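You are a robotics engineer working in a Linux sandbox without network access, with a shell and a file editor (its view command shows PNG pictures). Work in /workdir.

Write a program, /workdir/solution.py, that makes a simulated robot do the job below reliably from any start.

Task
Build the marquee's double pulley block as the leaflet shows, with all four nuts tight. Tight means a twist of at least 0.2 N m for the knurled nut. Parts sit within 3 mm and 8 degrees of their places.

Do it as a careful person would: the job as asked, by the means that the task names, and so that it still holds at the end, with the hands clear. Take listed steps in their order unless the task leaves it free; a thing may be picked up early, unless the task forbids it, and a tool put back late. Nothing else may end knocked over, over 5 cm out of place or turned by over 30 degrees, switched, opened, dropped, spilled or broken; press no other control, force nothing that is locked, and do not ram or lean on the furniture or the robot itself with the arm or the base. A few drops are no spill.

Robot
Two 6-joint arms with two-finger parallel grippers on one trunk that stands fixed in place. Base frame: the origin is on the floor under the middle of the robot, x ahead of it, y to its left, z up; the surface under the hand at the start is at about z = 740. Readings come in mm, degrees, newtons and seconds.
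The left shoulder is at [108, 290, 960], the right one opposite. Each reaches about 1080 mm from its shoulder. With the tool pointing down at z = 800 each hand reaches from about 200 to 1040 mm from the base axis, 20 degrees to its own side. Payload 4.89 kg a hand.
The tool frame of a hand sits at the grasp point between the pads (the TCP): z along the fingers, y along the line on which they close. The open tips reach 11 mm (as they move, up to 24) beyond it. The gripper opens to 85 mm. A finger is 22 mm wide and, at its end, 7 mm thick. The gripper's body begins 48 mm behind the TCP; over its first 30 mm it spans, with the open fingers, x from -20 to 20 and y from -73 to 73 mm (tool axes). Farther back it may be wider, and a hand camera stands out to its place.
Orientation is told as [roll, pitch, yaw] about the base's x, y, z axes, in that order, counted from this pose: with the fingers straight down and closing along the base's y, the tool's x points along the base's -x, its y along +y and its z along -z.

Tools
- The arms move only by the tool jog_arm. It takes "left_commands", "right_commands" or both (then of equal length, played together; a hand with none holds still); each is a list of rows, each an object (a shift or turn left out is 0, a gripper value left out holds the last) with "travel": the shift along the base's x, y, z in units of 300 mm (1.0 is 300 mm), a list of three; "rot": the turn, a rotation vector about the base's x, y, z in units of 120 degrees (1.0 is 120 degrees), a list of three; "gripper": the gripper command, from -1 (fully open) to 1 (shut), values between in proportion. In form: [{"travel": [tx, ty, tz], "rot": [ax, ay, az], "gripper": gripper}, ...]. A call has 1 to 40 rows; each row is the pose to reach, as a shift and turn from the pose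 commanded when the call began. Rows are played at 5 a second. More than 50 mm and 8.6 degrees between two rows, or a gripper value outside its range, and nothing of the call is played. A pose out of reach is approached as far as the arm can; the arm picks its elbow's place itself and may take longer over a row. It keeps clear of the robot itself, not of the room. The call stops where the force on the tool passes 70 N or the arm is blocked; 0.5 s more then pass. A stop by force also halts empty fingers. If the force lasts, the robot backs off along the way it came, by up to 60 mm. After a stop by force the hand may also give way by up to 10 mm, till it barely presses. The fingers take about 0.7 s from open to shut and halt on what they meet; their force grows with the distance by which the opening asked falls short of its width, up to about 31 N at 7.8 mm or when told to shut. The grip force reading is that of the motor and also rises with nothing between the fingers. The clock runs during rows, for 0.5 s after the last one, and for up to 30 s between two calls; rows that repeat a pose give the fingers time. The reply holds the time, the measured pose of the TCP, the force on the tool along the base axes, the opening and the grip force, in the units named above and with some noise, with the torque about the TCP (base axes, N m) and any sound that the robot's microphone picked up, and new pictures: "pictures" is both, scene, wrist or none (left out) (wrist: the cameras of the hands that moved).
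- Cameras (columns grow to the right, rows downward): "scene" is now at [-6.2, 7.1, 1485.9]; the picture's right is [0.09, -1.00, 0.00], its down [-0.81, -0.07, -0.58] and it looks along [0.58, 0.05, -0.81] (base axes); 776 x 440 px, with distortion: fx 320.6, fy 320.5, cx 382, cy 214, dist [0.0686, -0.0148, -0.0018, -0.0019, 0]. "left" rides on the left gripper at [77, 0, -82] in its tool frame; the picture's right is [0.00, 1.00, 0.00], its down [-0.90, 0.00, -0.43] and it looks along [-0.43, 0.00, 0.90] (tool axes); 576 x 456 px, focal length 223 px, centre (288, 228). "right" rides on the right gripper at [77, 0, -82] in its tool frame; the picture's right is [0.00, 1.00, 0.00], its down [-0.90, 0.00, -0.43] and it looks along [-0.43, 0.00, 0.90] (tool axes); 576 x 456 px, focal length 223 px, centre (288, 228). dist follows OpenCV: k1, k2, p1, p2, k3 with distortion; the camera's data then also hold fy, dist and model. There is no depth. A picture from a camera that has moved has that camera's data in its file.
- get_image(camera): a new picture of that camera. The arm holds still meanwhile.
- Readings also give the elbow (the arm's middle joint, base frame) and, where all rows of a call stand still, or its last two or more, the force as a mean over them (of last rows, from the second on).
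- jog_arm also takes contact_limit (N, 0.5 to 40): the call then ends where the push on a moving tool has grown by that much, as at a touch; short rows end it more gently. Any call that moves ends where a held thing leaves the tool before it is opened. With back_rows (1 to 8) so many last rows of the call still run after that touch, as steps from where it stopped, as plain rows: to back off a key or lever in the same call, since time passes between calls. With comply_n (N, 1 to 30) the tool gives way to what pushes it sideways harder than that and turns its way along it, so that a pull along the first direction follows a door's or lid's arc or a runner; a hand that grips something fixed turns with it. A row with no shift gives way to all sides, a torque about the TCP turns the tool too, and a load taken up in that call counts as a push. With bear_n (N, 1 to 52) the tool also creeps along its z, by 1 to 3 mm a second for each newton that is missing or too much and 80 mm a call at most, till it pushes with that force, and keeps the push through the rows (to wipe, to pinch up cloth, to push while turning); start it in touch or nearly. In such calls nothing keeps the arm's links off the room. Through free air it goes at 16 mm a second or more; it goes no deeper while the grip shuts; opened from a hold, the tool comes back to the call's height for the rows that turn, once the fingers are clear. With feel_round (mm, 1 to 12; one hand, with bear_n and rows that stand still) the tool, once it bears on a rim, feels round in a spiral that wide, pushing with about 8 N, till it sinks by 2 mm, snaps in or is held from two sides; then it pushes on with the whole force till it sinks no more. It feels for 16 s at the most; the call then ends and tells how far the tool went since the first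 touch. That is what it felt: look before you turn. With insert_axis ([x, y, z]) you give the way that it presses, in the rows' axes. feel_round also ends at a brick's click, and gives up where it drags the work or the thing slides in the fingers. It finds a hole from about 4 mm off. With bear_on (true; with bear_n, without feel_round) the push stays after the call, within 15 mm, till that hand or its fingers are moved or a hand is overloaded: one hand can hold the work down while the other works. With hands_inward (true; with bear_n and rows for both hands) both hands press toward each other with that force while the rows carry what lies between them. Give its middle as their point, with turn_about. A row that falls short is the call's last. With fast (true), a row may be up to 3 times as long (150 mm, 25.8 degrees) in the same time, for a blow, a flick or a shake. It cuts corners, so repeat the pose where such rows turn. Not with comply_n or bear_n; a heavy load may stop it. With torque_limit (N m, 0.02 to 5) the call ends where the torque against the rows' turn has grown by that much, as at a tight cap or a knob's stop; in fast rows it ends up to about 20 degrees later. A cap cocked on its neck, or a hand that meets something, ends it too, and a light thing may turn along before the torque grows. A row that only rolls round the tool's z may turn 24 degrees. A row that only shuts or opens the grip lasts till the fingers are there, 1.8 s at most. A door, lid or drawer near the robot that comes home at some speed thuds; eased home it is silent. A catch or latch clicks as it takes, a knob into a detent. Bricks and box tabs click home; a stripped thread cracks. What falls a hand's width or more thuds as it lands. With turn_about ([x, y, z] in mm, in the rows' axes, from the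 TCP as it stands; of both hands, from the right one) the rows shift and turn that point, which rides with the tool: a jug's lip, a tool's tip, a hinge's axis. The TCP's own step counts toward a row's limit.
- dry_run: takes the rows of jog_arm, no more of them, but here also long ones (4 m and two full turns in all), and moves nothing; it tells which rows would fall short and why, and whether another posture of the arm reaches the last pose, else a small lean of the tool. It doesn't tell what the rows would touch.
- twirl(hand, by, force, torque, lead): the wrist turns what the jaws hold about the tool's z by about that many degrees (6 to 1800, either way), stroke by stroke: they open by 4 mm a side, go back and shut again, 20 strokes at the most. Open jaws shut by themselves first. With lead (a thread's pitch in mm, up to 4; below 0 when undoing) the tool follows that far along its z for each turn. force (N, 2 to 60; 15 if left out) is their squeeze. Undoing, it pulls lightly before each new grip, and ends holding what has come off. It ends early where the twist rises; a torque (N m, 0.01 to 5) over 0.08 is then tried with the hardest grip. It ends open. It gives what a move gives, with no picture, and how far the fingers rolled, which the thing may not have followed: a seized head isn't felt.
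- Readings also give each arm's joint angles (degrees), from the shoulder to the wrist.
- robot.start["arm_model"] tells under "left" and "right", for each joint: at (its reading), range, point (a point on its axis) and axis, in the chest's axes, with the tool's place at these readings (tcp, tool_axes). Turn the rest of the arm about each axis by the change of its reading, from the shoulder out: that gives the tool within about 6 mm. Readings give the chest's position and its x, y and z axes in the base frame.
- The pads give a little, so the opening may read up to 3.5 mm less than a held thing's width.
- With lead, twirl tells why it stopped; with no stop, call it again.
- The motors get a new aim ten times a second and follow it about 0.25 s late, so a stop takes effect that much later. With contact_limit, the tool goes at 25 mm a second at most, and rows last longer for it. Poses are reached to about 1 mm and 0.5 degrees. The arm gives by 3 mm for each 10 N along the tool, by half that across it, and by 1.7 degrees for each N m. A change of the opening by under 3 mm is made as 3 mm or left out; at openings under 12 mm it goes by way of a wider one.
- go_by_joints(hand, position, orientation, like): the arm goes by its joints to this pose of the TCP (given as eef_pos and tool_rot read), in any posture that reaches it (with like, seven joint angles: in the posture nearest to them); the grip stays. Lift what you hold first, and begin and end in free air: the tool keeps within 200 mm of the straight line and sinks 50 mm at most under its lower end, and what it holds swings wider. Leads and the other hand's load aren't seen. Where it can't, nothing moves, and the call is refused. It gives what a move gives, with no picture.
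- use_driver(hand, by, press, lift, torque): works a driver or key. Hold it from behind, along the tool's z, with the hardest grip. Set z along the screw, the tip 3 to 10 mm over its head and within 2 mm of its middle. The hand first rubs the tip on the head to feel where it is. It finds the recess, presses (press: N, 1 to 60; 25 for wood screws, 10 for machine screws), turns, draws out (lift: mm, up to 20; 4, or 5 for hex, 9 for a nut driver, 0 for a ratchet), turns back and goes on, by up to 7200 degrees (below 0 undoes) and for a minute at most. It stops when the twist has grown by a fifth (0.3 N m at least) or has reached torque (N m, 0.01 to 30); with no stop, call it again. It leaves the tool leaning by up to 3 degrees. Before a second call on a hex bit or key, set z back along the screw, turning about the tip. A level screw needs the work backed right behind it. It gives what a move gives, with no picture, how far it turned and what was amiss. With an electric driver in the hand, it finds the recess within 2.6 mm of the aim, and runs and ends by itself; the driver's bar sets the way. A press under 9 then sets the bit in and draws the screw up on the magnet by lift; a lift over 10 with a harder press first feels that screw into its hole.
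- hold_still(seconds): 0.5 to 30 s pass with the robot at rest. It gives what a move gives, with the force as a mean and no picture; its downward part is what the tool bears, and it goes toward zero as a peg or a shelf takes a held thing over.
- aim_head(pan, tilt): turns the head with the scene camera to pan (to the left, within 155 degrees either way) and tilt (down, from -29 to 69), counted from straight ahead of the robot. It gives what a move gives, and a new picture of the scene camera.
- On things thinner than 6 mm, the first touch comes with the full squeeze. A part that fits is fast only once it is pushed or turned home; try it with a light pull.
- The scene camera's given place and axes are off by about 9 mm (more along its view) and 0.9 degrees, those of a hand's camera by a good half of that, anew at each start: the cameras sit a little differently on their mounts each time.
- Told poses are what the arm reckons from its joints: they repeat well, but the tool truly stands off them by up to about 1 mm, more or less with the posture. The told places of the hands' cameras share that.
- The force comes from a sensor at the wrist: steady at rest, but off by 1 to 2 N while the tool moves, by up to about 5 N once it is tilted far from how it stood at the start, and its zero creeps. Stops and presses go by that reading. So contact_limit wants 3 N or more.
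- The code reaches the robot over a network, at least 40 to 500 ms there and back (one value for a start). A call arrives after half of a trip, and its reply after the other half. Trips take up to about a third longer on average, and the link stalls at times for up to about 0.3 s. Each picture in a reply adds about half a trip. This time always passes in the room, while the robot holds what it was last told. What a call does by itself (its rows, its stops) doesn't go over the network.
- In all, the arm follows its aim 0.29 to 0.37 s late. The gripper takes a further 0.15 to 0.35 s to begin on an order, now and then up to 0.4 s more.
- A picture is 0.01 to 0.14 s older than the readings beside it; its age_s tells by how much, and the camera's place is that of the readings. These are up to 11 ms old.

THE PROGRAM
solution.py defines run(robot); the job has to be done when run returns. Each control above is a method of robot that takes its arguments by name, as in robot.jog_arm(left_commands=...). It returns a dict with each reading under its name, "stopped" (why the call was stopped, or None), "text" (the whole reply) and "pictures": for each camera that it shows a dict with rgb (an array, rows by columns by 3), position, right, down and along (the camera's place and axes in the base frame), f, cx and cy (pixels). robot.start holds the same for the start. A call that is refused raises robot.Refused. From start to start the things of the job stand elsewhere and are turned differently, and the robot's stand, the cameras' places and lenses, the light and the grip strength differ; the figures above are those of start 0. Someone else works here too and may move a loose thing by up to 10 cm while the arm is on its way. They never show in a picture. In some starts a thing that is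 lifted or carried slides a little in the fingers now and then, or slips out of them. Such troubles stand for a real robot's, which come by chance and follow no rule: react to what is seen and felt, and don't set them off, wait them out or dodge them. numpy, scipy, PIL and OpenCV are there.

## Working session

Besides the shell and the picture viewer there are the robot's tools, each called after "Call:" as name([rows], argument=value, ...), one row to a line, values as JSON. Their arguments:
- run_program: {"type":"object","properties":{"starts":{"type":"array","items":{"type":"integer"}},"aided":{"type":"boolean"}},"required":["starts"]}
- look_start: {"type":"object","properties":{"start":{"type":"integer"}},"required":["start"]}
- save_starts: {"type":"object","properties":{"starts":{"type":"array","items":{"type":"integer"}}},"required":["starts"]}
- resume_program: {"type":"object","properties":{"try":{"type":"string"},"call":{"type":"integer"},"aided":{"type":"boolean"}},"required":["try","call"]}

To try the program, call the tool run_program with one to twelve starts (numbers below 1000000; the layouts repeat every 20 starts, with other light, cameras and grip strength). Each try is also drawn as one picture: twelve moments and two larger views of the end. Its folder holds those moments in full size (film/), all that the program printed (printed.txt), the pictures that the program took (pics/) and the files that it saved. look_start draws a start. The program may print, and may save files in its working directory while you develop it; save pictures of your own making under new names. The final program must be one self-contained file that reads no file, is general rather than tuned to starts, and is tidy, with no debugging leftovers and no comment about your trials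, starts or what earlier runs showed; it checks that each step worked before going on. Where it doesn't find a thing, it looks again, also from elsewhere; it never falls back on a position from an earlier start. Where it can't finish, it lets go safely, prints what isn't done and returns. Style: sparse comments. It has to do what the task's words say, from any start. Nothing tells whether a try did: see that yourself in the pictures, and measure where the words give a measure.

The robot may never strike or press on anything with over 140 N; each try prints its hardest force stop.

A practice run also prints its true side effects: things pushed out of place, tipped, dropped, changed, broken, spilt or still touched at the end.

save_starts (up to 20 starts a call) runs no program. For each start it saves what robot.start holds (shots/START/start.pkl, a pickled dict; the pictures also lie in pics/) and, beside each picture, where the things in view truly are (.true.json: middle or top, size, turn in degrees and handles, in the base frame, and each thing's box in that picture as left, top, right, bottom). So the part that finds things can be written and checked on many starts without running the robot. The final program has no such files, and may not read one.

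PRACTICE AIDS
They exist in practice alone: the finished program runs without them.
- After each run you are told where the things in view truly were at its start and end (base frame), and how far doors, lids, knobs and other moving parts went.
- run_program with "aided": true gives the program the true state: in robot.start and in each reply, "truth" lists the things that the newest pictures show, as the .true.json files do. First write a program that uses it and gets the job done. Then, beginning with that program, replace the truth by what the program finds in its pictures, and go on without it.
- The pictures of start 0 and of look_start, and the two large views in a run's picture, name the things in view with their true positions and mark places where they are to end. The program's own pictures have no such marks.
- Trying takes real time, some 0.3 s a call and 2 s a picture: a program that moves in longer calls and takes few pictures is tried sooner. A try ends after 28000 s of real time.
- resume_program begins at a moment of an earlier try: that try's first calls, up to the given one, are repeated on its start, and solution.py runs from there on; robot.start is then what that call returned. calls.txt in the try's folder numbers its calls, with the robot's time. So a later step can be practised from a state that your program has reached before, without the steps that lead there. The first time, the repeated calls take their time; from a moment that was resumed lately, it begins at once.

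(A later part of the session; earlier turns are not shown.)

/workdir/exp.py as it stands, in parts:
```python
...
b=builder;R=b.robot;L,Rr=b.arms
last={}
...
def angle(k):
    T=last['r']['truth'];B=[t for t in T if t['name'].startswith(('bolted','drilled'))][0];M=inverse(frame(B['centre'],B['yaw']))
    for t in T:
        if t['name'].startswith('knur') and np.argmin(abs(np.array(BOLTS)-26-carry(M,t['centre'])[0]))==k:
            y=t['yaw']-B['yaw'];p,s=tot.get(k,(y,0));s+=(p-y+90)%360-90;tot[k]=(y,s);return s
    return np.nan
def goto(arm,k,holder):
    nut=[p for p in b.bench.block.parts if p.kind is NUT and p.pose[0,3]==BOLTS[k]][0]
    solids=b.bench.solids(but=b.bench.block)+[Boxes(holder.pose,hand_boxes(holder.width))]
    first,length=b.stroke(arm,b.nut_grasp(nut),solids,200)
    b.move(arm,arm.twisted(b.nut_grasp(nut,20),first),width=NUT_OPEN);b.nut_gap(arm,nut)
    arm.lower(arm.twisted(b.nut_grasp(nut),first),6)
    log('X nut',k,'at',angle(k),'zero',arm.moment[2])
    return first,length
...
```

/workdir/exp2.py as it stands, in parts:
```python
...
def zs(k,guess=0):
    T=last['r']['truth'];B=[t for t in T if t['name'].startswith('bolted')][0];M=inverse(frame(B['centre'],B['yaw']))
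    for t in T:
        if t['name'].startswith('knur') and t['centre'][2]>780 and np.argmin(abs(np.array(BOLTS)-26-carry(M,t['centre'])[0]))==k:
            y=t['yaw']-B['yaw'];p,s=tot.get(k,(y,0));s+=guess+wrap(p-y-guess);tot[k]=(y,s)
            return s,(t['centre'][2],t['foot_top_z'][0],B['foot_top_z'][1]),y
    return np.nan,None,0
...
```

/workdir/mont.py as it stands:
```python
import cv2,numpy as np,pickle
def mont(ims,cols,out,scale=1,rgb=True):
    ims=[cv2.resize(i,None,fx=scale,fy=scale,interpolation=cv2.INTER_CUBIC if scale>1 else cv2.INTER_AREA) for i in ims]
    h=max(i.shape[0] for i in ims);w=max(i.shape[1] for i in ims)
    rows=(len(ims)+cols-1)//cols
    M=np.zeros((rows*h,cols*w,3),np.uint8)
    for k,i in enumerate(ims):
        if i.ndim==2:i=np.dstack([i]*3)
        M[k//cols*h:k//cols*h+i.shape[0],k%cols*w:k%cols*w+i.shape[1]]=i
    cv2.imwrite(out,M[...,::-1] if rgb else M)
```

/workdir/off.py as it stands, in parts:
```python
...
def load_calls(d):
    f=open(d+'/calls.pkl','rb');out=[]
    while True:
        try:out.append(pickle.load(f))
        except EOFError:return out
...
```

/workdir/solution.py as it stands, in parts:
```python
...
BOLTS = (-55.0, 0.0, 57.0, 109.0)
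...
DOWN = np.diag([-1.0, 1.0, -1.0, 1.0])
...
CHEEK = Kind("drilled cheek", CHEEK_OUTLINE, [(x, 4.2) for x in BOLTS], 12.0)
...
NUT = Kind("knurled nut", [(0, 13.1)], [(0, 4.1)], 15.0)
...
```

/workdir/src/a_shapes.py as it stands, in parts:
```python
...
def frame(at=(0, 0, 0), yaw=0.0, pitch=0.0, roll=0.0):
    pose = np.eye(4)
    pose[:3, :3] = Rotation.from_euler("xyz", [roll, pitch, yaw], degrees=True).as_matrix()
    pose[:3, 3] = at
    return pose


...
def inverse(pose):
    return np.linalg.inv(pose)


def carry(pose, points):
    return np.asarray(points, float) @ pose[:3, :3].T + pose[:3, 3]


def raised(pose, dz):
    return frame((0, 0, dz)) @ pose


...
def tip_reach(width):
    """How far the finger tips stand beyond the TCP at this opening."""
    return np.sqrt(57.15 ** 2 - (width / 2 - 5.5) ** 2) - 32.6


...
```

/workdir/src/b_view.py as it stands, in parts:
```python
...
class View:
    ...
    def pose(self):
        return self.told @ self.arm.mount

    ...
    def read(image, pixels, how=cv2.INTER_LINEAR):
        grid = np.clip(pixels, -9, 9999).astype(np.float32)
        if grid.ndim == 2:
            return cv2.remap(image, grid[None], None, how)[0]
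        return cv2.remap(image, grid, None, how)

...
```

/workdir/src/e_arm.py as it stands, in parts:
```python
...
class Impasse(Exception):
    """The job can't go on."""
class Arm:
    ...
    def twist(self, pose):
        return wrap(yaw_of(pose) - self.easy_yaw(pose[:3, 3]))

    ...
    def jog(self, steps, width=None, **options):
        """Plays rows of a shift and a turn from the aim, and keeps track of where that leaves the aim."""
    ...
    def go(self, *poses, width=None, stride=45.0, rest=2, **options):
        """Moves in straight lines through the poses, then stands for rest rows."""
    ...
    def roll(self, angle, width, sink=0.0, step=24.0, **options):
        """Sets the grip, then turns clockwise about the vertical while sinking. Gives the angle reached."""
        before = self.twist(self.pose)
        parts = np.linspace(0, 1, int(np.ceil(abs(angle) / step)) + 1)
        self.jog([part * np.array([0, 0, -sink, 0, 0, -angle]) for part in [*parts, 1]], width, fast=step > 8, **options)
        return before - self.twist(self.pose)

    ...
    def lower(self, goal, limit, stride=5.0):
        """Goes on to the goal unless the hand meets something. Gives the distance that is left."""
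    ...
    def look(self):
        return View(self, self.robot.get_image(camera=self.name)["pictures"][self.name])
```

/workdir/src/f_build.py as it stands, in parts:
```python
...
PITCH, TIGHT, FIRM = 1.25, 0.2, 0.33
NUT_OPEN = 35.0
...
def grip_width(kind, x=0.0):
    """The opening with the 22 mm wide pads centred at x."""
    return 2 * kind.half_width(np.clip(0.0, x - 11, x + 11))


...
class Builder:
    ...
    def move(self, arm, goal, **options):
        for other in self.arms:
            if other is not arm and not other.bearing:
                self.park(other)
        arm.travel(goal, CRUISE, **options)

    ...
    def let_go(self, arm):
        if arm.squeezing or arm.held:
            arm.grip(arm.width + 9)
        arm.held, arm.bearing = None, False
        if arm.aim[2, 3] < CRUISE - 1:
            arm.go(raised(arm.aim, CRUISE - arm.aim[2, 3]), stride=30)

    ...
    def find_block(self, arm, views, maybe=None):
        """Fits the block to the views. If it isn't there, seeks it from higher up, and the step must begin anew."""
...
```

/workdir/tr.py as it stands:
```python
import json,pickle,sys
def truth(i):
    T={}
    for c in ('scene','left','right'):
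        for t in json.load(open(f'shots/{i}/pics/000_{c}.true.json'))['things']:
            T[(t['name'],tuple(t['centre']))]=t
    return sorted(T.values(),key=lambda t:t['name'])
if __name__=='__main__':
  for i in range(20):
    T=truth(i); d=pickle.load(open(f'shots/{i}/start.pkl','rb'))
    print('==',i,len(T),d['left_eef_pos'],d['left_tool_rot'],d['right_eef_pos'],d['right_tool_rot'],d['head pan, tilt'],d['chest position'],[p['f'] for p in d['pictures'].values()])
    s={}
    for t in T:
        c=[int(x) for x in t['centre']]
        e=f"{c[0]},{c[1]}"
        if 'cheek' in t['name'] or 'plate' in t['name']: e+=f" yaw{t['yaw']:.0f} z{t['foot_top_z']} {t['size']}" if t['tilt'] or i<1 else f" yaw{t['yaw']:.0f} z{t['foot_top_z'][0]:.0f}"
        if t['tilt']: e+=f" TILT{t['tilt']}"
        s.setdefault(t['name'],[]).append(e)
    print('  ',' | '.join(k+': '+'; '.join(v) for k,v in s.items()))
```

Call:
run_program(starts=[24,25,38], aided=true)

```text
start 24: the program ran to its end; ended at 416 s after 229 calls; force stops 0; side effects: none; picture: runs/020_start24/film.png
truly, at the start (base frame, mm): bolted cheek middle [587.0, -8.0, 779.0], turned -86.0 degrees; axle sleeve middle [761.0, 220.0, 758.0], turned 95.0 degrees; axle sleeve middle [473.0, 348.0, 758.0], turned -6.0 degrees; large sheave middle [676.0, 115.0, 748.0], turned -112.0 degrees; small sheave middle [535.0, 221.0, 748.0], turned -138.0 degrees; spacer middle [360.0, 67.0, 748.0], turned -40.0 degrees; spacer middle [409.0, 73.0, 748.0], turned -113.0 degrees; large sheave middle [714.0, 11.0, 748.0], turned 9.0 degrees; small sheave middle [458.0, 243.0, 748.0], turned -75.0 degrees; spacer middle [504.0, -25.0, 748.0], turned -4.0 degrees; spacer middle [693.0, -96.0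, 748.0], turned -154.0 degrees; eye plate middle [544.0, -265.0, 758.0], turned -108.0 degrees; drilled cheek middle [393.0, -168.0, 749.0], turned 25.0 degrees; knurled nut middle [394.0, -64.0, 747.0], turned -124.0 degrees; knurled nut middle [449.0, -36.0, 747.0], turned -66.0 degrees; knurled nut middle [357.0, -363.0, 747.0], turned 90.0 degrees
truly, at the end (base frame, mm): bolted cheek middle [587.0, -7.0, 779.0], turned -88.0 degrees; axle sleeve middle [761.0, 220.0, 758.0], turned 95.0 degrees; axle sleeve middle [473.0, 348.0, 758.0], turned -6.0 degrees; large sheave middle [676.0, 115.0, 748.0], turned -112.0 degrees; small sheave middle [535.0, 221.0, 748.0], turned -138.0 degrees; spacer middle [360.0, 67.0, 748.0], turned -40.0 degrees; spacer middle [409.0, 73.0, 748.0], turned -113.0 degrees; large sheave middle [714.0, 11.0, 748.0], turned 9.0 degrees; small sheave middle [458.0, 243.0, 748.0], turned -75.0 degrees; spacer middle [504.0, -25.0, 748.0], turned -4.0 degrees; spacer middle [693.0, -96.0, 748.0], turned -154.0 degrees; eye plate middle [544.0, -265.0, 758.0], turned -108.0 degrees; drilled cheek middle [393.0, -168.0, 749.0], turned 25.0 degrees; knurled nut middle [587.0, 19.0, 809.0], turned -93.0 degrees; knurled nut middle [449.0, -36.0, 747.0], turned -66.0 degrees; knurled nut middle [357.0, -363.0, 747.0], turned 90.0 degrees
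Stopped: exp.
Not done: tightening of 4 of the nuts.

start 25: the program ran to its end; ended at 470 s after 260 calls; force stops 0; side effects: none; picture: runs/020_start25/film.png
truly, at the start (base frame, mm): bolted cheek middle [498.0, -49.0, 779.0], turned -95.0 degrees; axle sleeve middle [390.0, -57.0, 758.0], turned 33.0 degrees; axle sleeve middle [432.0, -51.0, 758.0], turned 91.0 degrees; large sheave middle [486.0, 300.0, 748.0], turned 29.0 degrees; small sheave middle [410.0, 74.0, 748.0], turned 19.0 degrees; spacer middle [353.0, 183.0, 748.0], turned -116.0 degrees; spacer middle [569.0, 37.0, 748.0], turned -55.0 degrees; large sheave middle [582.0, 128.0, 748.0], turned 78.0 degrees; small sheave middle [336.0, 127.0, 748.0], turned 84.0 degrees; spacer middle [629.0, -116.0, 748.0], turned -43.0 degrees; spacer middle [367.0, -196.0, 748.0], turned -158.0 degrees; eye plate middle [598.0, -348.0, 758.0], turned -91.0 degrees; drilled cheek middle [397.0, -288.0, 746.0], turned 81.0 degrees; knurled nut middle [372.0, -484.0, 747.0], turned 48.0 degrees; knurled nut middle [323.0, -318.0, 747.0], turned -42.0 degrees; knurled nut middle [378.0, -110.0, 747.0], turned -164.0 degrees
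truly, at the end (base frame, mm): bolted cheek middle [499.0, -50.0, 779.0], turned -94.0 degrees; axle sleeve middle [390.0, -57.0, 758.0], turned 33.0 degrees; axle sleeve middle [432.0, -51.0, 758.0], turned 91.0 degrees; large sheave middle [486.0, 300.0, 748.0], turned 29.0 degrees; small sheave middle [410.0, 74.0, 748.0], turned 19.0 degrees; spacer middle [353.0, 183.0, 748.0], turned -116.0 degrees; spacer middle [569.0, 37.0, 748.0], turned -55.0 degrees; large sheave middle [582.0, 128.0, 748.0], turned 78.0 degrees; small sheave middle [336.0, 127.0, 748.0], turned 84.0 degrees; spacer middle [629.0, -116.0, 748.0], turned -43.0 degrees; spacer middle [367.0, -196.0, 748.0], turned -158.0 degrees; eye plate middle [598.0, -348.0, 758.0], turned -91.0 degrees; drilled cheek middle [397.0, -288.0, 746.0], turned 81.0 degrees; knurled nut middle [372.0, -484.0, 747.0], turned 48.0 degrees; knurled nut middle [497.0, -81.0, 809.0], turned -17.0 degrees; knurled nut middle [493.0, -133.0, 809.0], turned 170.0 degrees
Stopped: exp.
Not done: tightening of 4 of the nuts.

start 38: the program crashed; ended at 193 s after 96 calls; force stops 0; side effects: none; picture: runs/020_start38/film.png
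truly, at the start (base frame, mm): bolted cheek middle [520.0, 68.0, 779.0], turned -83.0 degrees; axle sleeve middle [357.0, 88.0, 758.0], turned 166.0 degrees; axle sleeve middle [674.0, 414.0, 758.0], turned 6.0 degrees; large sheave middle [563.0, 365.0, 748.0], turned -151.0 degrees; small sheave middle [384.0, 342.0, 748.0], turned 163.0 degrees; spacer middle [623.0, 2.0, 748.0], turned 126.0 degrees; spacer middle [417.0, 125.0, 748.0], turned 157.0 degrees; large sheave middle [651.0, 125.0, 748.0], turned 83.0 degrees; small sheave middle [469.0, 295.0, 748.0], turned 36.0 degrees; spacer middle [443.0, 235.0, 748.0], turned 65.0 degrees; spacer middle [592.0, 43.0, 748.0], turned -172.0 degrees; eye plate middle [610.0, -149.0, 758.0], turned -91.0 degrees; drilled cheek middle [381.0, -78.0, 756.0], turned 92.0 degrees; knurled nut middle [302.0, -118.0, 747.0], turned 149.0 degrees; knurled nut middle [430.0, 180.0, 747.0], turned -83.0 degrees; knurled nut middle [704.0, -182.0, 747.0], turned -142.0 degrees
truly, at the end (base frame, mm): bolted cheek middle [520.0, 67.0, 779.0], turned -84.0 degrees; axle sleeve middle [357.0, 88.0, 758.0], turned 166.0 degrees; axle sleeve middle [674.0, 414.0, 758.0], turned 6.0 degrees; large sheave middle [563.0, 365.0, 748.0], turned -151.0 degrees; small sheave middle [384.0, 342.0, 748.0], turned 163.0 degrees; spacer middle [511.0, 148.0, 794.0], turned -178.0 degrees; spacer middle [511.0, 148.0, 777.0], turned -156.0 degrees; large sheave middle [651.0, 125.0, 748.0], turned 83.0 degrees; small sheave middle [469.0, 295.0, 748.0], turned 36.0 degrees; spacer middle [511.0, 148.0, 760.0], turned 111.0 degrees; spacer middle [592.0, 43.0, 748.0], turned -172.0 degrees; eye plate middle [610.0, -149.0, 758.0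], turned -91.0 degrees; drilled cheek middle [381.0, -78.0, 756.0], turned 92.0 degrees; knurled nut middle [302.0, -118.0, 747.0], turned 149.0 degrees; knurled nut middle [430.0, 180.0, 747.0], turned -83.0 degrees; knurled nut middle [560.0, 177.0, 747.0], turned -86.0 degrees
Trying again: the knurled nut doesn't sit in the fingers as it should.
Traceback (most recent call last):
  File "solution.py", line 1554, in run
    task()
    ~~~~^^
  File "<string>", line 48, in build
  File "solution.py", line 1537, in build
    self.attempt(self.fit, Thing(kind, frame((BOLTS[bolt], 0, seat))))
    ~~~~~~~~~~~~^^^^^^^^^^^^^^^^^^^^^^^^^^^^^^^^^^^^^^^^^^^^^^^^^^^^^^
  File "solution.py", line 1276, in attempt
    return step(*arguments)
  File "solution.py", line 1375, in fit
    arm, gap = self.inspect(part) if self.tried_on is part else (None, None)
               ~~~~~~~~~~~~^^^^^^
  File "solution.py", line 1366, in inspect
    gap = self.gap_under(view, part)
  File "solution.py", line 1305, in gap_under
    fit = max((refine(model.at(raised(seat, gap)), [view], play, [block]) for gap in gaps), key=lambda f: f.score)
ValueError: max() iterable argument is empty
```

```bash
cd /workdir; for r in 020_start24 020_start25; do echo == $r; grep "^X" runs/$r/log.txt | grep -v "X run" | sed 's/\.0,/,/g; s/\.0)/)/g' | cut -c1-330; done
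```

```text
== 020_start24
X which a
X nut 1 at 0.0 zero 0.03
X 1 +10  1960:4 (810, 802, 817) 1970:4 1980:3 1990:4 2000:4 2010:3 2020:3 2030:5 2040:2 2050:4 (809, 802, 817) 2060:3 2070:4 2080:13 2089:23 2095:32 yaw -18.0
X 1 -3  2096:-22 (809, 802, 817) 2095:-28 2092:-26 2089:-21 2086:-20 2083:-16 2080:-12 2077:-7 2074:-5 2071:0 2068:-2 2064:-2 yaw 13.0
X 1 +4  2068:3 (809, 802, 817) 2073:4 2076:10 2080:13 2084:18 2088:24 2092:29 2096:30 2100:31 2101:47 yaw -24.0
X 1 -3  2100:-25 (809, 802, 817) 2100:-29 2097:-29 2094:-27 2091:-24 2088:-21 2085:-18 2081:-15 yaw -4.0
X nut 0 at nan zero 0.01
X 0 +10  nan:2 nan:3 nan:4 nan:3 nan:5 nan:3 nan:4 nan:4 nan:4 nan:5 nan:4 nan:4 nan:15 nan:25 nan:31 yaw 0
X 0 -3  nan:-28 nan:-26 nan:-24 nan:-20 nan:-17 nan:-13 nan:-10 nan:-5 nan:-4 nan:-3 nan:-2 nan:-2 yaw 0
X 0 +4  nan:2 nan:2 nan:7 nan:12 nan:16 nan:22 nan:25 nan:29 nan:30 nan:42 nan:41 nan:38 nan:31 nan:26 nan:39 nan:50 yaw 0
X 0 -3  nan:-19 nan:-25 nan:-25 nan:-28 nan:-27 nan:-21 nan:-19 nan:-14 yaw 0
== 020_start25
X which b
X nut 2 at 0.0 zero -0.02
X 2 +10  1960:1 (810, 802, 817) 1971:0 1980:0 1991:2 2001:1 2010:0 2019:0 2030:0 2039:2 2050:0 (809, 802, 817) 2060:1 2069:1 2079:8 2088:16 2088:16 2093:26 (809, 802, 818) yaw 75.0
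X 2 -3  2093:-23 (809, 802, 817) 2091:-28 2088:-24 2085:-17 2082:-17 2078:-12 2075:-9 2072:-4 2069:-4 2066:-6 2063:-5 2060:-4 yaw 108.0
X 2 +4  2063:1 (809, 802, 817) 2068:1 2072:0 2076:5 2080:9 2084:14 2087:18 2089:21 2092:24 2095:27 2098:29 2101:29 (809, 802, 818) 2101:28 2101:22 2101:16 2101:11 2100:17 2101:27 (809, 802, 817) 2101:25 2101:20 (809, 802, 818) 2101:16 (809, 802, 817) 2101:19 (809, 802, 818) 2101:28 2101:25 2101:20 2101:16 2101:9 (809, 802, 817) 
X 2 -3  2101:-16 (809, 802, 817) 2101:-19 2100:-25 2101:-30 2100:-33 2097:-32 (809, 802, 818) 2094:-32 2092:-28 yaw 76.0
X nut 3 at 0.0 zero 0.0
X 3 +10  1905:1 (810, 802, 817) 1915:0 1924:-1 1934:1 1945:0 1954:1 1964:1 1975:0 1984:1 1995:0 (809, 802, 817) 2005:-1 2014:-1 2024:9 2031:17 2037:22 (809, 802, 818) 2044:27 yaw 258.0
X 3 -3  2044:-28 (809, 802, 817) 2043:-32 2040:-29 2037:-29 2034:-24 2031:-22 2027:-16 2024:-12 2021:-10 2018:-6 2015:-4 2012:-6 yaw -70.0
X 3 +4  2016:1 (809, 802, 817) 2020:4 2024:9 2028:13 2031:14 2033:19 2036:22 2038:23 2040:27 2045:28 (809, 802, 818) 2045:29 (809, 802, 817) 2045:24 2046:19 (809, 802, 818) 2046:13 (809, 802, 817) 2046:12 2045:21 2045:26 2046:22 (809, 802, 818) 2046:15 (809, 802, 817) 2046:13 2045:22 2045:28 2045:25 (809, 802, 818) 2045:19 (809,
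X 3 -3  2045:-22 (809, 802, 817) 2046:-18 (810, 802, 818) 2046:-15 2046:-22 (810, 803, 819) 2045:-27 (810, 802, 818) 2044:-32 2041:-32 2038:-32 (810, 803, 819) yaw 264.0
```

```bash
cd /workdir && cat > tb.py <<'E'
from off import *
run=sys.argv[1];a=int(sys.argv[2]);d='runs/'+run.replace('_','_start');Z=None;prev={};tot={}
for n,name,kw,r in load_calls(d):
    T=r.get('truth',[]);B=[t for t in T if t['name'].startswith(('bolted','drilled'))]
    if not B or n<a:continue
    M=inverse(frame(B[0]['centre'],B[0]['yaw']));K=lambda p:int(np.argmin(abs(np.array(BOLTS)-26-carry(M,p)[0])))
    f=lambda t:'%d/%d/%d'%(t['foot_top_z'][0]%10,t['centre'][2]%10,t['foot_top_z'][1]%10)
    z=[t['name'][:1].upper()+f(t) for t in T if t['name'][:3] in('bol','eye','dri')]+sorted(f"n{K(t['centre'])}:"+f(t) for t in T if t['name'][:3]=='knu')
    for t in T:
        if t['name'][:3]=='knu':
            k=K(t['centre']);y=t['yaw']-B[0]['yaw'];tot[k]=tot.get(k,0)+((prev.get(k,y)-y+90)%360-90);prev[k]=y
    if z!=Z:print(n,name[:3],*z,[int(tot[k]) for k in sorted(tot)],'w',round(r['left_grip_width']),round(r['right_grip_width']),'Fz',round(r['left_contact_force'][2]),round(r['right_contact_force'][2]))
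    Z=z
E
python tb.py 018_24 410
```

```text
410 jog B0/9/7 E9/1/3 D0/6/2 n1:2/0/7 n2:2/0/7 n3:3/1/8 [0, 0, 0] w 35 85 Fz 0 0
411 jog B0/9/7 E9/1/3 D0/6/2 n1:2/0/7 n2:2/0/7 n3:2/0/7 [0, 0, -70] w 26 85 Fz 1 -1
413 jog B0/9/7 E9/1/3 D0/6/2 n1:2/0/7 n2:2/0/7 n3:2/9/7 [0, 0, 31] w 26 85 Fz 0 0
427 jog B0/9/7 E9/1/3 D0/6/2 n1:2/9/7 n2:2/0/7 n3:2/9/7 [147, 0, 31] w 26 35 Fz 1 -2
443 jog B0/9/7 E9/1/3 D9/6/2 n1:2/9/7 n2:2/0/7 n3:2/9/7 [223, 1, 31] w 26 35 Fz 1 -1
444 jog B0/9/7 E9/1/3 D9/6/2 n1:1/9/6 n2:2/0/7 n3:2/9/7 [229, 1, 31] w 26 35 Fz 1 -1
462 jog B0/9/7 E9/1/3 D9/5/2 n1:1/9/6 n2:2/0/7 n3:2/9/7 [269, 1, 32] w 26 35 Fz 1 -2
492 jog B0/9/7 E9/1/3 D0/6/2 n1:2/9/7 n2:2/0/7 n3:2/9/7 [269, 1, 32] w 35 45 Fz 0 -1
499 jog B0/9/7 E9/1/3 D9/5/2 n1:1/9/6 n2:2/0/7 n3:2/9/7 [269, 0, 31] w 42 45 Fz -2 0
503 jog B0/9/7 E9/1/3 D9/5/2 n1:1/9/6 n2:2/9/7 n3:2/9/7 [269, 200, 31] w 42 26 Fz -1 -4
505 jog B0/9/7 E9/1/3 D9/5/2 n1:1/9/6 n2:1/9/6 n3:2/9/7 [269, 224, 31] w 42 26 Fz -2 -1
518 jog B0/9/7 E9/1/3 D9/5/1 n1:1/9/6 n2:1/9/6 n3:2/9/7 [269, 289, 32] w 42 26 Fz -2 -1
531 jog B0/9/7 E9/1/3 D9/5/1 n1:1/9/6 n2:1/9/6 n3:1/9/6 [270, 325, 190] w 42 26 Fz -2 -1
555 jog B0/9/7 E9/1/3 D0/6/2 n1:2/9/7 n2:2/9/7 n3:2/9/7 [269, 325, 277] w 52 36 Fz -2 -1
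562 jog B0/9/7 E9/1/3 D9/5/1 n1:1/9/6 n2:1/9/6 n3:1/9/6 [269, 325, 277] w 52 35 Fz 1 -2
589 jog B0/9/7 E9/1/3 D0/6/2 n1:2/9/7 n2:2/9/7 n3:2/9/7 [289, 325, 277] w 36 45 Fz 0 -1
596 jog B0/9/7 E9/1/3 D9/5/1 n1:1/9/6 n2:1/9/6 n3:1/9/6 [289, 324, 276] w 42 45 Fz -1 -1
624 jog B0/9/7 E9/1/3 D0/6/2 n1:2/9/7 n2:2/9/7 n3:2/9/7 [289, 325, 277] w 52 36 Fz -1 -1
631 jog B0/9/7 E9/1/3 D9/5/1 n1:1/9/6 n2:1/9/6 n3:1/9/6 [289, 325, 277] w 52 35 Fz 0 -2
640 jog B0/9/8 E9/1/3 D9/5/1 n1:1/9/6 n2:1/9/6 n3:1/9/6 [285, 325, 277] w 26 35 Fz -2 -2
644 jog B0/9/7 E9/1/3 D9/5/1 n1:1/9/6 n2:1/9/6 n3:1/9/6 [276, 325, 277] w 35 35 Fz 1 -2
676 jog B0/9/7 E9/1/3 D0/6/2 n1:2/9/7 n2:2/9/7 n3:2/9/7 [276, 325, 277] w 35 45 Fz 0 -2
683 jog B0/9/8 E9/1/3 D9/5/2 n1:1/9/7 n2:1/9/6 n3:1/9/6 [276, 325, 277] w 42 45 Fz -4 0
684 jog B0/9/8 E9/1/3 D9/5/2 n1:2/9/7 n2:1/9/6 n3:1/9/6 [276, 325, 277] w 42 35 Fz -4 0
687 jog B0/9/8 E9/1/4 D9/5/2 n1:2/9/7 n2:1/9/6 n3:1/9/6 [276, 325, 277] w 42 26 Fz -4 0
688 jog B0/9/8 E9/1/3 D9/5/1 n1:1/9/6 n2:1/9/6 n3:1/9/6 [276, 325, 277] w 42 26 Fz -3 0
689 jog B0/9/7 E9/1/3 D9/5/1 n1:1/9/6 n2:1/9/6 n3:1/9/6 [277, 326, 277] w 42 26 Fz -3 0
716 jog B0/9/7 E9/1/3 D0/6/2 n1:2/9/7 n2:2/9/7 n3:2/9/7 [276, 325, 277] w 52 36 Fz -2 -1
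```

```bash
cd /workdir && cp exp2.py exp_bare.py && cat > exp2.py <<'E'
def state():
    T=last['r']['truth'];f=lambda t:'%d/%d/%d'%(t['foot_top_z'][0]%10,t['centre'][2]%10,t['foot_top_z'][1]%10)
    return ' '.join(t['name'][:1].upper()+f(t) for t in T if t['name'][:3] in('bol','dri','knu'))+' yaw %d'%[t for t in T if t['name'][:3] in('bol','dri')][0]['yaw']
def walk(arm,k,d,n,until=9):
    s='';A=[]
    for i in range(n):
        arm.jog([np.array([0,0,-d/360*PITCH,0,0,-d],float)]);A.append(angle(k));s+=f' {A[-1]:.0f}:{arm.moment[2]*100:.0f}'
        if abs(arm.moment[2])>until or len(A)>6 and abs(A[-1]-A[-7])<2:break
    log(f'X {k} {d:+g}',s,state());return abs(arm.moment[2])>until
def fork(bolt,slack=3):
    bench,outward=b.bench,np.sign(BOLTS[bolt])
    arm=max(b.arms,key=lambda a:a.side*outward*bench.block.pose[1,0])
    width=grip_width(CHEEK,BOLTS[bolt]-2*outward)
    grip=frame((BOLTS[bolt]-5*outward,0,48),90-90*outward,45)@DOWN@frame((0,0,-tip_reach(width)))
    b.move(arm,raised(bench.block.pose@grip,50),width=width+16);b.find_block(arm,[arm.look()])
    arm.go(raised(bench.block.pose@grip,30));arm.lower(bench.block.pose@grip,7);arm.grip(width+slack);arm.bearing=True
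    return arm
def protocol(_):
    holder=fork(3);arm=b.arms[holder is b.arms[0]]
    for k in (1,0):
        first,length=goto(arm,k,holder)
        for s in range(3):
            arm.grip(0);hit=walk(arm,k,10,length//10,0.09);arm.roll(arm.twist(arm.aim)-first+20*hit,NUT_OPEN)
            if hit:break
        arm.grip(0);walk(arm,k,4,24);walk(arm,k,-3,3);walk(arm,k,4,8)
        arm.grip(NUT_OPEN);b.let_go(arm);log('X free',state())
    raise Impasse('exp')
b.tighten_half=protocol
E
echo '{"hook":"exp.py","try":"012_start35","call":510}' > cfg.json
```

```text
(no output)
```

Call:
resume_program(try="012_start35", call=510, aided=true)

```text
start 35: the program ran to its end; ended at 1158 s after 109 calls; force stops 0; side effects: none; picture: runs/021_start35/film.png
truly, at the start (base frame, mm): bolted cheek middle [628.0, 204.0, 779.0], turned 159.0 degrees; axle sleeve middle [479.0, 217.0, 758.0], turned -179.0 degrees; axle sleeve middle [462.0, 328.0, 758.0], turned 130.0 degrees; large sheave middle [751.0, 377.0, 748.0], turned 145.0 degrees; small sheave middle [532.0, 357.0, 748.0], turned -67.0 degrees; spacer middle [513.0, -74.0, 748.0], turned 154.0 degrees; spacer middle [667.0, 91.0, 748.0], turned -84.0 degrees; large sheave middle [427.0, 239.0, 748.0], turned -178.0 degrees; small sheave middle [527.0, 75.0, 748.0], turned -6.0 degrees; spacer middle [486.0, -26.0, 748.0], turned -177.0 degrees; spacer middle [557.0, -208.0, 749.0], turned 9.0 degrees; eye plate middle [714.0, -246.0, 758.0], turned -107.0 degrees; drilled cheek middle [549.0, -181.0, 759.0], turned -178.0 degrees; knurled nut middle [690.0, -19.0, 747.0], turned -116.0 degrees; knurled nut middle [526.0, -327.0, 747.0], turned -162.0 degrees; knurled nut middle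 [451.0, 134.0, 747.0], turned 88.0 degrees
truly, at the end (base frame, mm): bolted cheek middle [639.0, 139.0, 779.0], turned 87.0 degrees; large sheave middle [638.0, 112.0, 760.0], turned 53.0 degrees; large sheave middle [637.0, 112.0, 781.0], turned 109.0 degrees; eye plate middle [638.0, 118.0, 771.0], turned 87.0 degrees; drilled cheek middle [639.0, 139.0, 796.0], turned 87.0 degrees; knurled nut middle [635.0, 58.0, 809.0], turned 133.0 degrees; knurled nut middle [643.0, 222.0, 809.0], turned -2.0 degrees; knurled nut middle [638.0, 113.0, 809.0], turned -79.0 degrees; knurled nut middle [640.0, 170.0, 809.0], turned -3.0 degrees
Stopped: exp.
Not done: tightening of 4 of the nuts.
```

```bash
cd /workdir; grep "^X" runs/021_start35/log.txt | cut -c1-330
```

```text
X nut 1 at 0.0 zero 0.03
X 1 +10  10:4 21:3 30:3 40:6 50:4 60:3 70:8 78:16 B0/9/7 D0/6/2 K2/9/7 K2/9/7 K2/9/7 K2/9/7 yaw 90
X 1 +4  79:16 81:12 84:8 88:8 90:7 94:10 98:7 100:7 102:8 106:7 109:8 113:8 117:13 121:10 124:12 127:12 130:11 133:15 136:16 139:15 141:17 146:20 149:18 152:17 B0/9/7 D0/6/2 K2/9/7 K2/9/7 K2/9/7 K2/9/7 yaw 88
X 1 -3  152:-6 152:-11 149:-12 B0/9/7 D0/6/2 K2/9/7 K2/9/7 K2/9/7 K2/9/7 yaw 91
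X 1 +4  149:15 152:19 155:18 158:23 161:21 165:21 168:26 170:20 B0/9/7 D9/6/2 K2/9/7 K2/9/7 K1/9/6 K2/9/7 yaw 87
X free B0/9/7 D9/6/2 K2/9/7 K2/9/7 K1/9/6 K2/9/7 yaw 88
X nut 0 at 0.0 zero 0.0
X 0 +10  9:4 19:3 29:6 39:3 49:4 59:16 B0/9/7 D0/6/2 K2/9/7 K2/9/7 K2/9/7 K2/9/7 yaw 88
X 0 +4  62:19 64:20 64:17 65:15 65:11 65:15 66:19 68:24 68:20 68:16 68:14 69:12 70:19 72:20 73:21 73:19 73:16 73:9 73:13 74:18 75:21 75:21 76:17 76:16 B0/9/7 D0/6/2 K2/9/7 K2/9/7 K2/9/7 K2/9/7 yaw 88
X 0 -3  75:-20 75:-16 75:-13 B0/9/7 D0/6/2 K2/9/7 K2/9/7 K2/9/7 K2/9/7 yaw 88
X 0 +4  75:17 75:13 75:20 76:13 78:12 79:15 80:15 81:15 B0/9/7 D0/6/2 K2/9/7 K2/9/7 K2/9/7 K2/9/7 yaw 87
X free B0/9/7 D0/6/2 K2/9/7 K2/9/7 K2/9/7 K2/9/7 yaw 87
```

```bash
cd /workdir && python - <<'E'
s=open('exp2.py').read()
i=s.index('def fork')
s=s[:i]+'''def fork(bolt):
    bench,outward=b.bench,np.sign(BOLTS[bolt])
    arm=max(b.arms,key=lambda a:a.side*outward*bench.block.pose[1,0])
    width=grip_width(NUT)
    grip=frame((BOLTS[bolt]-4*outward,0,73),90-90*outward,40)@DOWN@frame((0,0,-tip_reach(width)))
    b.move(arm,raised(bench.block.pose@grip,40),width=width+16);b.find_block(arm,[arm.look()])
    arm.go(raised(bench.block.pose@grip,20));arm.lower(bench.block.pose@grip,7);arm.grip(0);arm.bearing=True
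    log('X holder',arm.width)
    return arm
def protocol(_):
    holder=fork(3);arm=b.arms[holder is b.arms[0]]
    for k in (1,0):
        first,length=goto(arm,k,holder)
        for s in range(3):
            arm.grip(0);hit=walk(arm,k,10,length//10,0.09);arm.roll(arm.twist(arm.aim)-first+20*hit,NUT_OPEN)
            if hit:break
        arm.grip(0)
        if k==1:walk(arm,k,4,12);walk(arm,k,4,12)
        else:
            for d,st in((12,12),(24,12),(48,24),(48,24)):arm.roll(d,0,step=st);log('X fast',d,st,angle(k),arm.moment[2],arm.force,state())
        walk(arm,k,-2,4)
        arm.grip(NUT_OPEN);b.let_go(arm);log('X free',state())
    raise Impasse('exp')
b.tighten_half=protocol
'''
open('exp2.py','w').write(s)
E
```

```text
(no output)
```

Call:
resume_program(try="012_start35", call=510, aided=true)

```text
start 35: the program ran to its end; ended at 1123 s after 70 calls; force stops 0; side effects: none; picture: runs/022_start35/film.png
truly, at the start (base frame, mm): bolted cheek middle [628.0, 204.0, 779.0], turned 159.0 degrees; axle sleeve middle [479.0, 217.0, 758.0], turned -179.0 degrees; axle sleeve middle [462.0, 328.0, 758.0], turned 130.0 degrees; large sheave middle [751.0, 377.0, 748.0], turned 145.0 degrees; small sheave middle [532.0, 357.0, 748.0], turned -67.0 degrees; spacer middle [513.0, -74.0, 748.0], turned 154.0 degrees; spacer middle [667.0, 91.0, 748.0], turned -84.0 degrees; large sheave middle [427.0, 239.0, 748.0], turned -178.0 degrees; small sheave middle [527.0, 75.0, 748.0], turned -6.0 degrees; spacer middle [486.0, -26.0, 748.0], turned -177.0 degrees; spacer middle [557.0, -208.0, 749.0], turned 9.0 degrees; eye plate middle [714.0, -246.0, 758.0], turned -107.0 degrees; drilled cheek middle [549.0, -181.0, 759.0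], turned -178.0 degrees; knurled nut middle [690.0, -19.0, 747.0], turned -116.0 degrees; knurled nut middle [526.0, -327.0, 747.0], turned -162.0 degrees; knurled nut middle [451.0, 134.0, 747.0], turned 88.0 degrees
truly, at the end (base frame, mm): bolted cheek middle [640.0, 138.0, 779.0], turned 90.0 degrees; large sheave middle [640.0, 112.0, 760.0], turned 55.0 degrees; large sheave middle [640.0, 111.0, 781.0], turned 111.0 degrees; eye plate middle [640.0, 117.0, 771.0], turned 90.0 degrees; drilled cheek middle [640.0, 138.0, 796.0], turned 89.0 degrees; knurled nut middle [639.0, 57.0, 809.0], turned 157.0 degrees; knurled nut middle [641.0, 221.0, 809.0], turned 1.0 degrees; knurled nut middle [640.0, 112.0, 809.0], turned 9.0 degrees; knurled nut middle [640.0, 169.0, 809.0], turned -1.0 degrees
Stopped: exp.
Not done: tightening of 4 of the nuts.
```

```bash
cd /workdir; grep "^X" runs/022_start35/log.txt | cut -c1-330
```

```text
X holder 26.0
X nut 1 at 0.0 zero 0.02
X 1 +10  10:4 20:4 30:6 40:4 50:5 60:4 70:9 B0/9/7 D0/6/2 K2/9/7 K2/9/7 K2/9/7 K2/9/7 yaw 90
X 1 +10  79:21 B0/9/7 D0/6/2 K2/9/7 K2/9/7 K2/9/7 K2/9/7 yaw 90
X 1 +4  79:12 79:20 80:23 81:26 82:18 82:19 82:16 82:11 82:13 82:22 B0/9/7 D0/6/2 K2/9/7 K2/9/7 K2/9/7 K2/9/7 yaw 89
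X 1 +4  83:23 83:18 83:18 83:12 83:19 83:25 84:23 B0/9/7 D0/6/2 K2/9/7 K2/9/7 K2/9/7 K2/9/7 yaw 88
X 1 -2  84:-12 84:-10 83:-11 83:-13 B0/9/7 D0/6/2 K2/9/7 K2/9/7 K2/9/7 K2/9/7 yaw 89
X free B0/9/7 D0/6/2 K2/9/7 K2/9/7 K2/9/7 K2/9/7 yaw 89
X nut 0 at 0.0 zero 0.01
X 0 +10  10:5 20:5 30:4 39:6 49:11 B0/9/7 D0/6/2 K2/9/7 K2/9/7 K2/9/7 K2/9/7 yaw 89
X fast 12 12 57.0 0.14 [-0.5 -0.1 -0.7] B0/9/7 D0/6/2 K2/9/7 K2/9/7 K2/9/7 K2/9/7 yaw 89
X fast 24 12 60.0 0.15 [ 0.  -0.2 -0.7] B0/9/7 D0/6/2 K2/9/7 K2/9/7 K2/9/7 K2/9/7 yaw 89
X fast 48 24 61.0 0.12 [-0.2 -0.1 -0.7] B0/9/7 D0/6/2 K2/9/7 K2/9/7 K2/9/7 K2/9/7 yaw 89
X fast 48 24 61.0 0.13 [ 0.3 -0.1 -0.5] B0/9/7 D0/6/2 K2/9/7 K2/9/7 K2/9/7 K2/9/7 yaw 89
X 0 -2  61:-16 61:-16 60:-10 61:-8 B0/9/7 D0/6/2 K2/9/7 K2/9/7 K2/9/7 K2/9/7 yaw 90
X free B0/9/7 D0/6/2 K2/9/7 K2/9/7 K2/9/7 K2/9/7 yaw 90
```

```bash
cd /workdir && ls pics runs/003_start0 runs/003_start0/pics runs/002_start7/pics | head -60; cat ed.py
```

```text
pics:
a.png
b.png
c.png
leaf.png
m.png
m0.png
m10.png

runs/002_start7/pics:
000_left.json
000_left.png
000_right.json
000_right.png
000_scene.json
000_scene.png

runs/003_start0:
calls.txt
film
film.png
pics
printed.txt
solution.py
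x_base0.pkl
x_base1.pkl
x_base2.pkl
x_base3.pkl
x_base4.pkl
x_dr1.pkl
x_eye0.pkl
x_eye1.pkl
x_leaf0.pkl
x_leaf1.pkl
x_leaf2.pkl
x_leaf3.pkl
x_leaf4.pkl
x_nut1.pkl
x_sh1.pkl
x_sl0.pkl
x_sl1.pkl
x_w0.pkl
x_w20.pkl
x_w40.pkl

runs/003_start0/pics:
000_left.json
000_left.png
000_right.json
000_right.png
000_scene.json
000_scene.png
002_left.json
002_left.png
004_left.json
004_left.png
007_left.json
007_left.png
009_left.json
009_left.png
def sub(f,a,b):
    f='/workdir/src/'+[x for x in __import__('os').listdir('/workdir/src') if x[0]==f][0]
    s=open(f).read();assert s.count(a)==1,(f,a,s.count(a));open(f,'w').write(s.replace(a,b))
def span(f,a,b,new):
    """replace from a up to (not including) b"""
    f='/workdir/src/'+[x for x in __import__('os').listdir('/workdir/src') if x[0]==f][0]
    s=open(f).read();assert s.count(a)==1,(f,a,s.count(a));i=s.index(a);j=s.index(b,i+1) if b else len(s);open(f,'w').write(s[:i]+new+s[j:])
```

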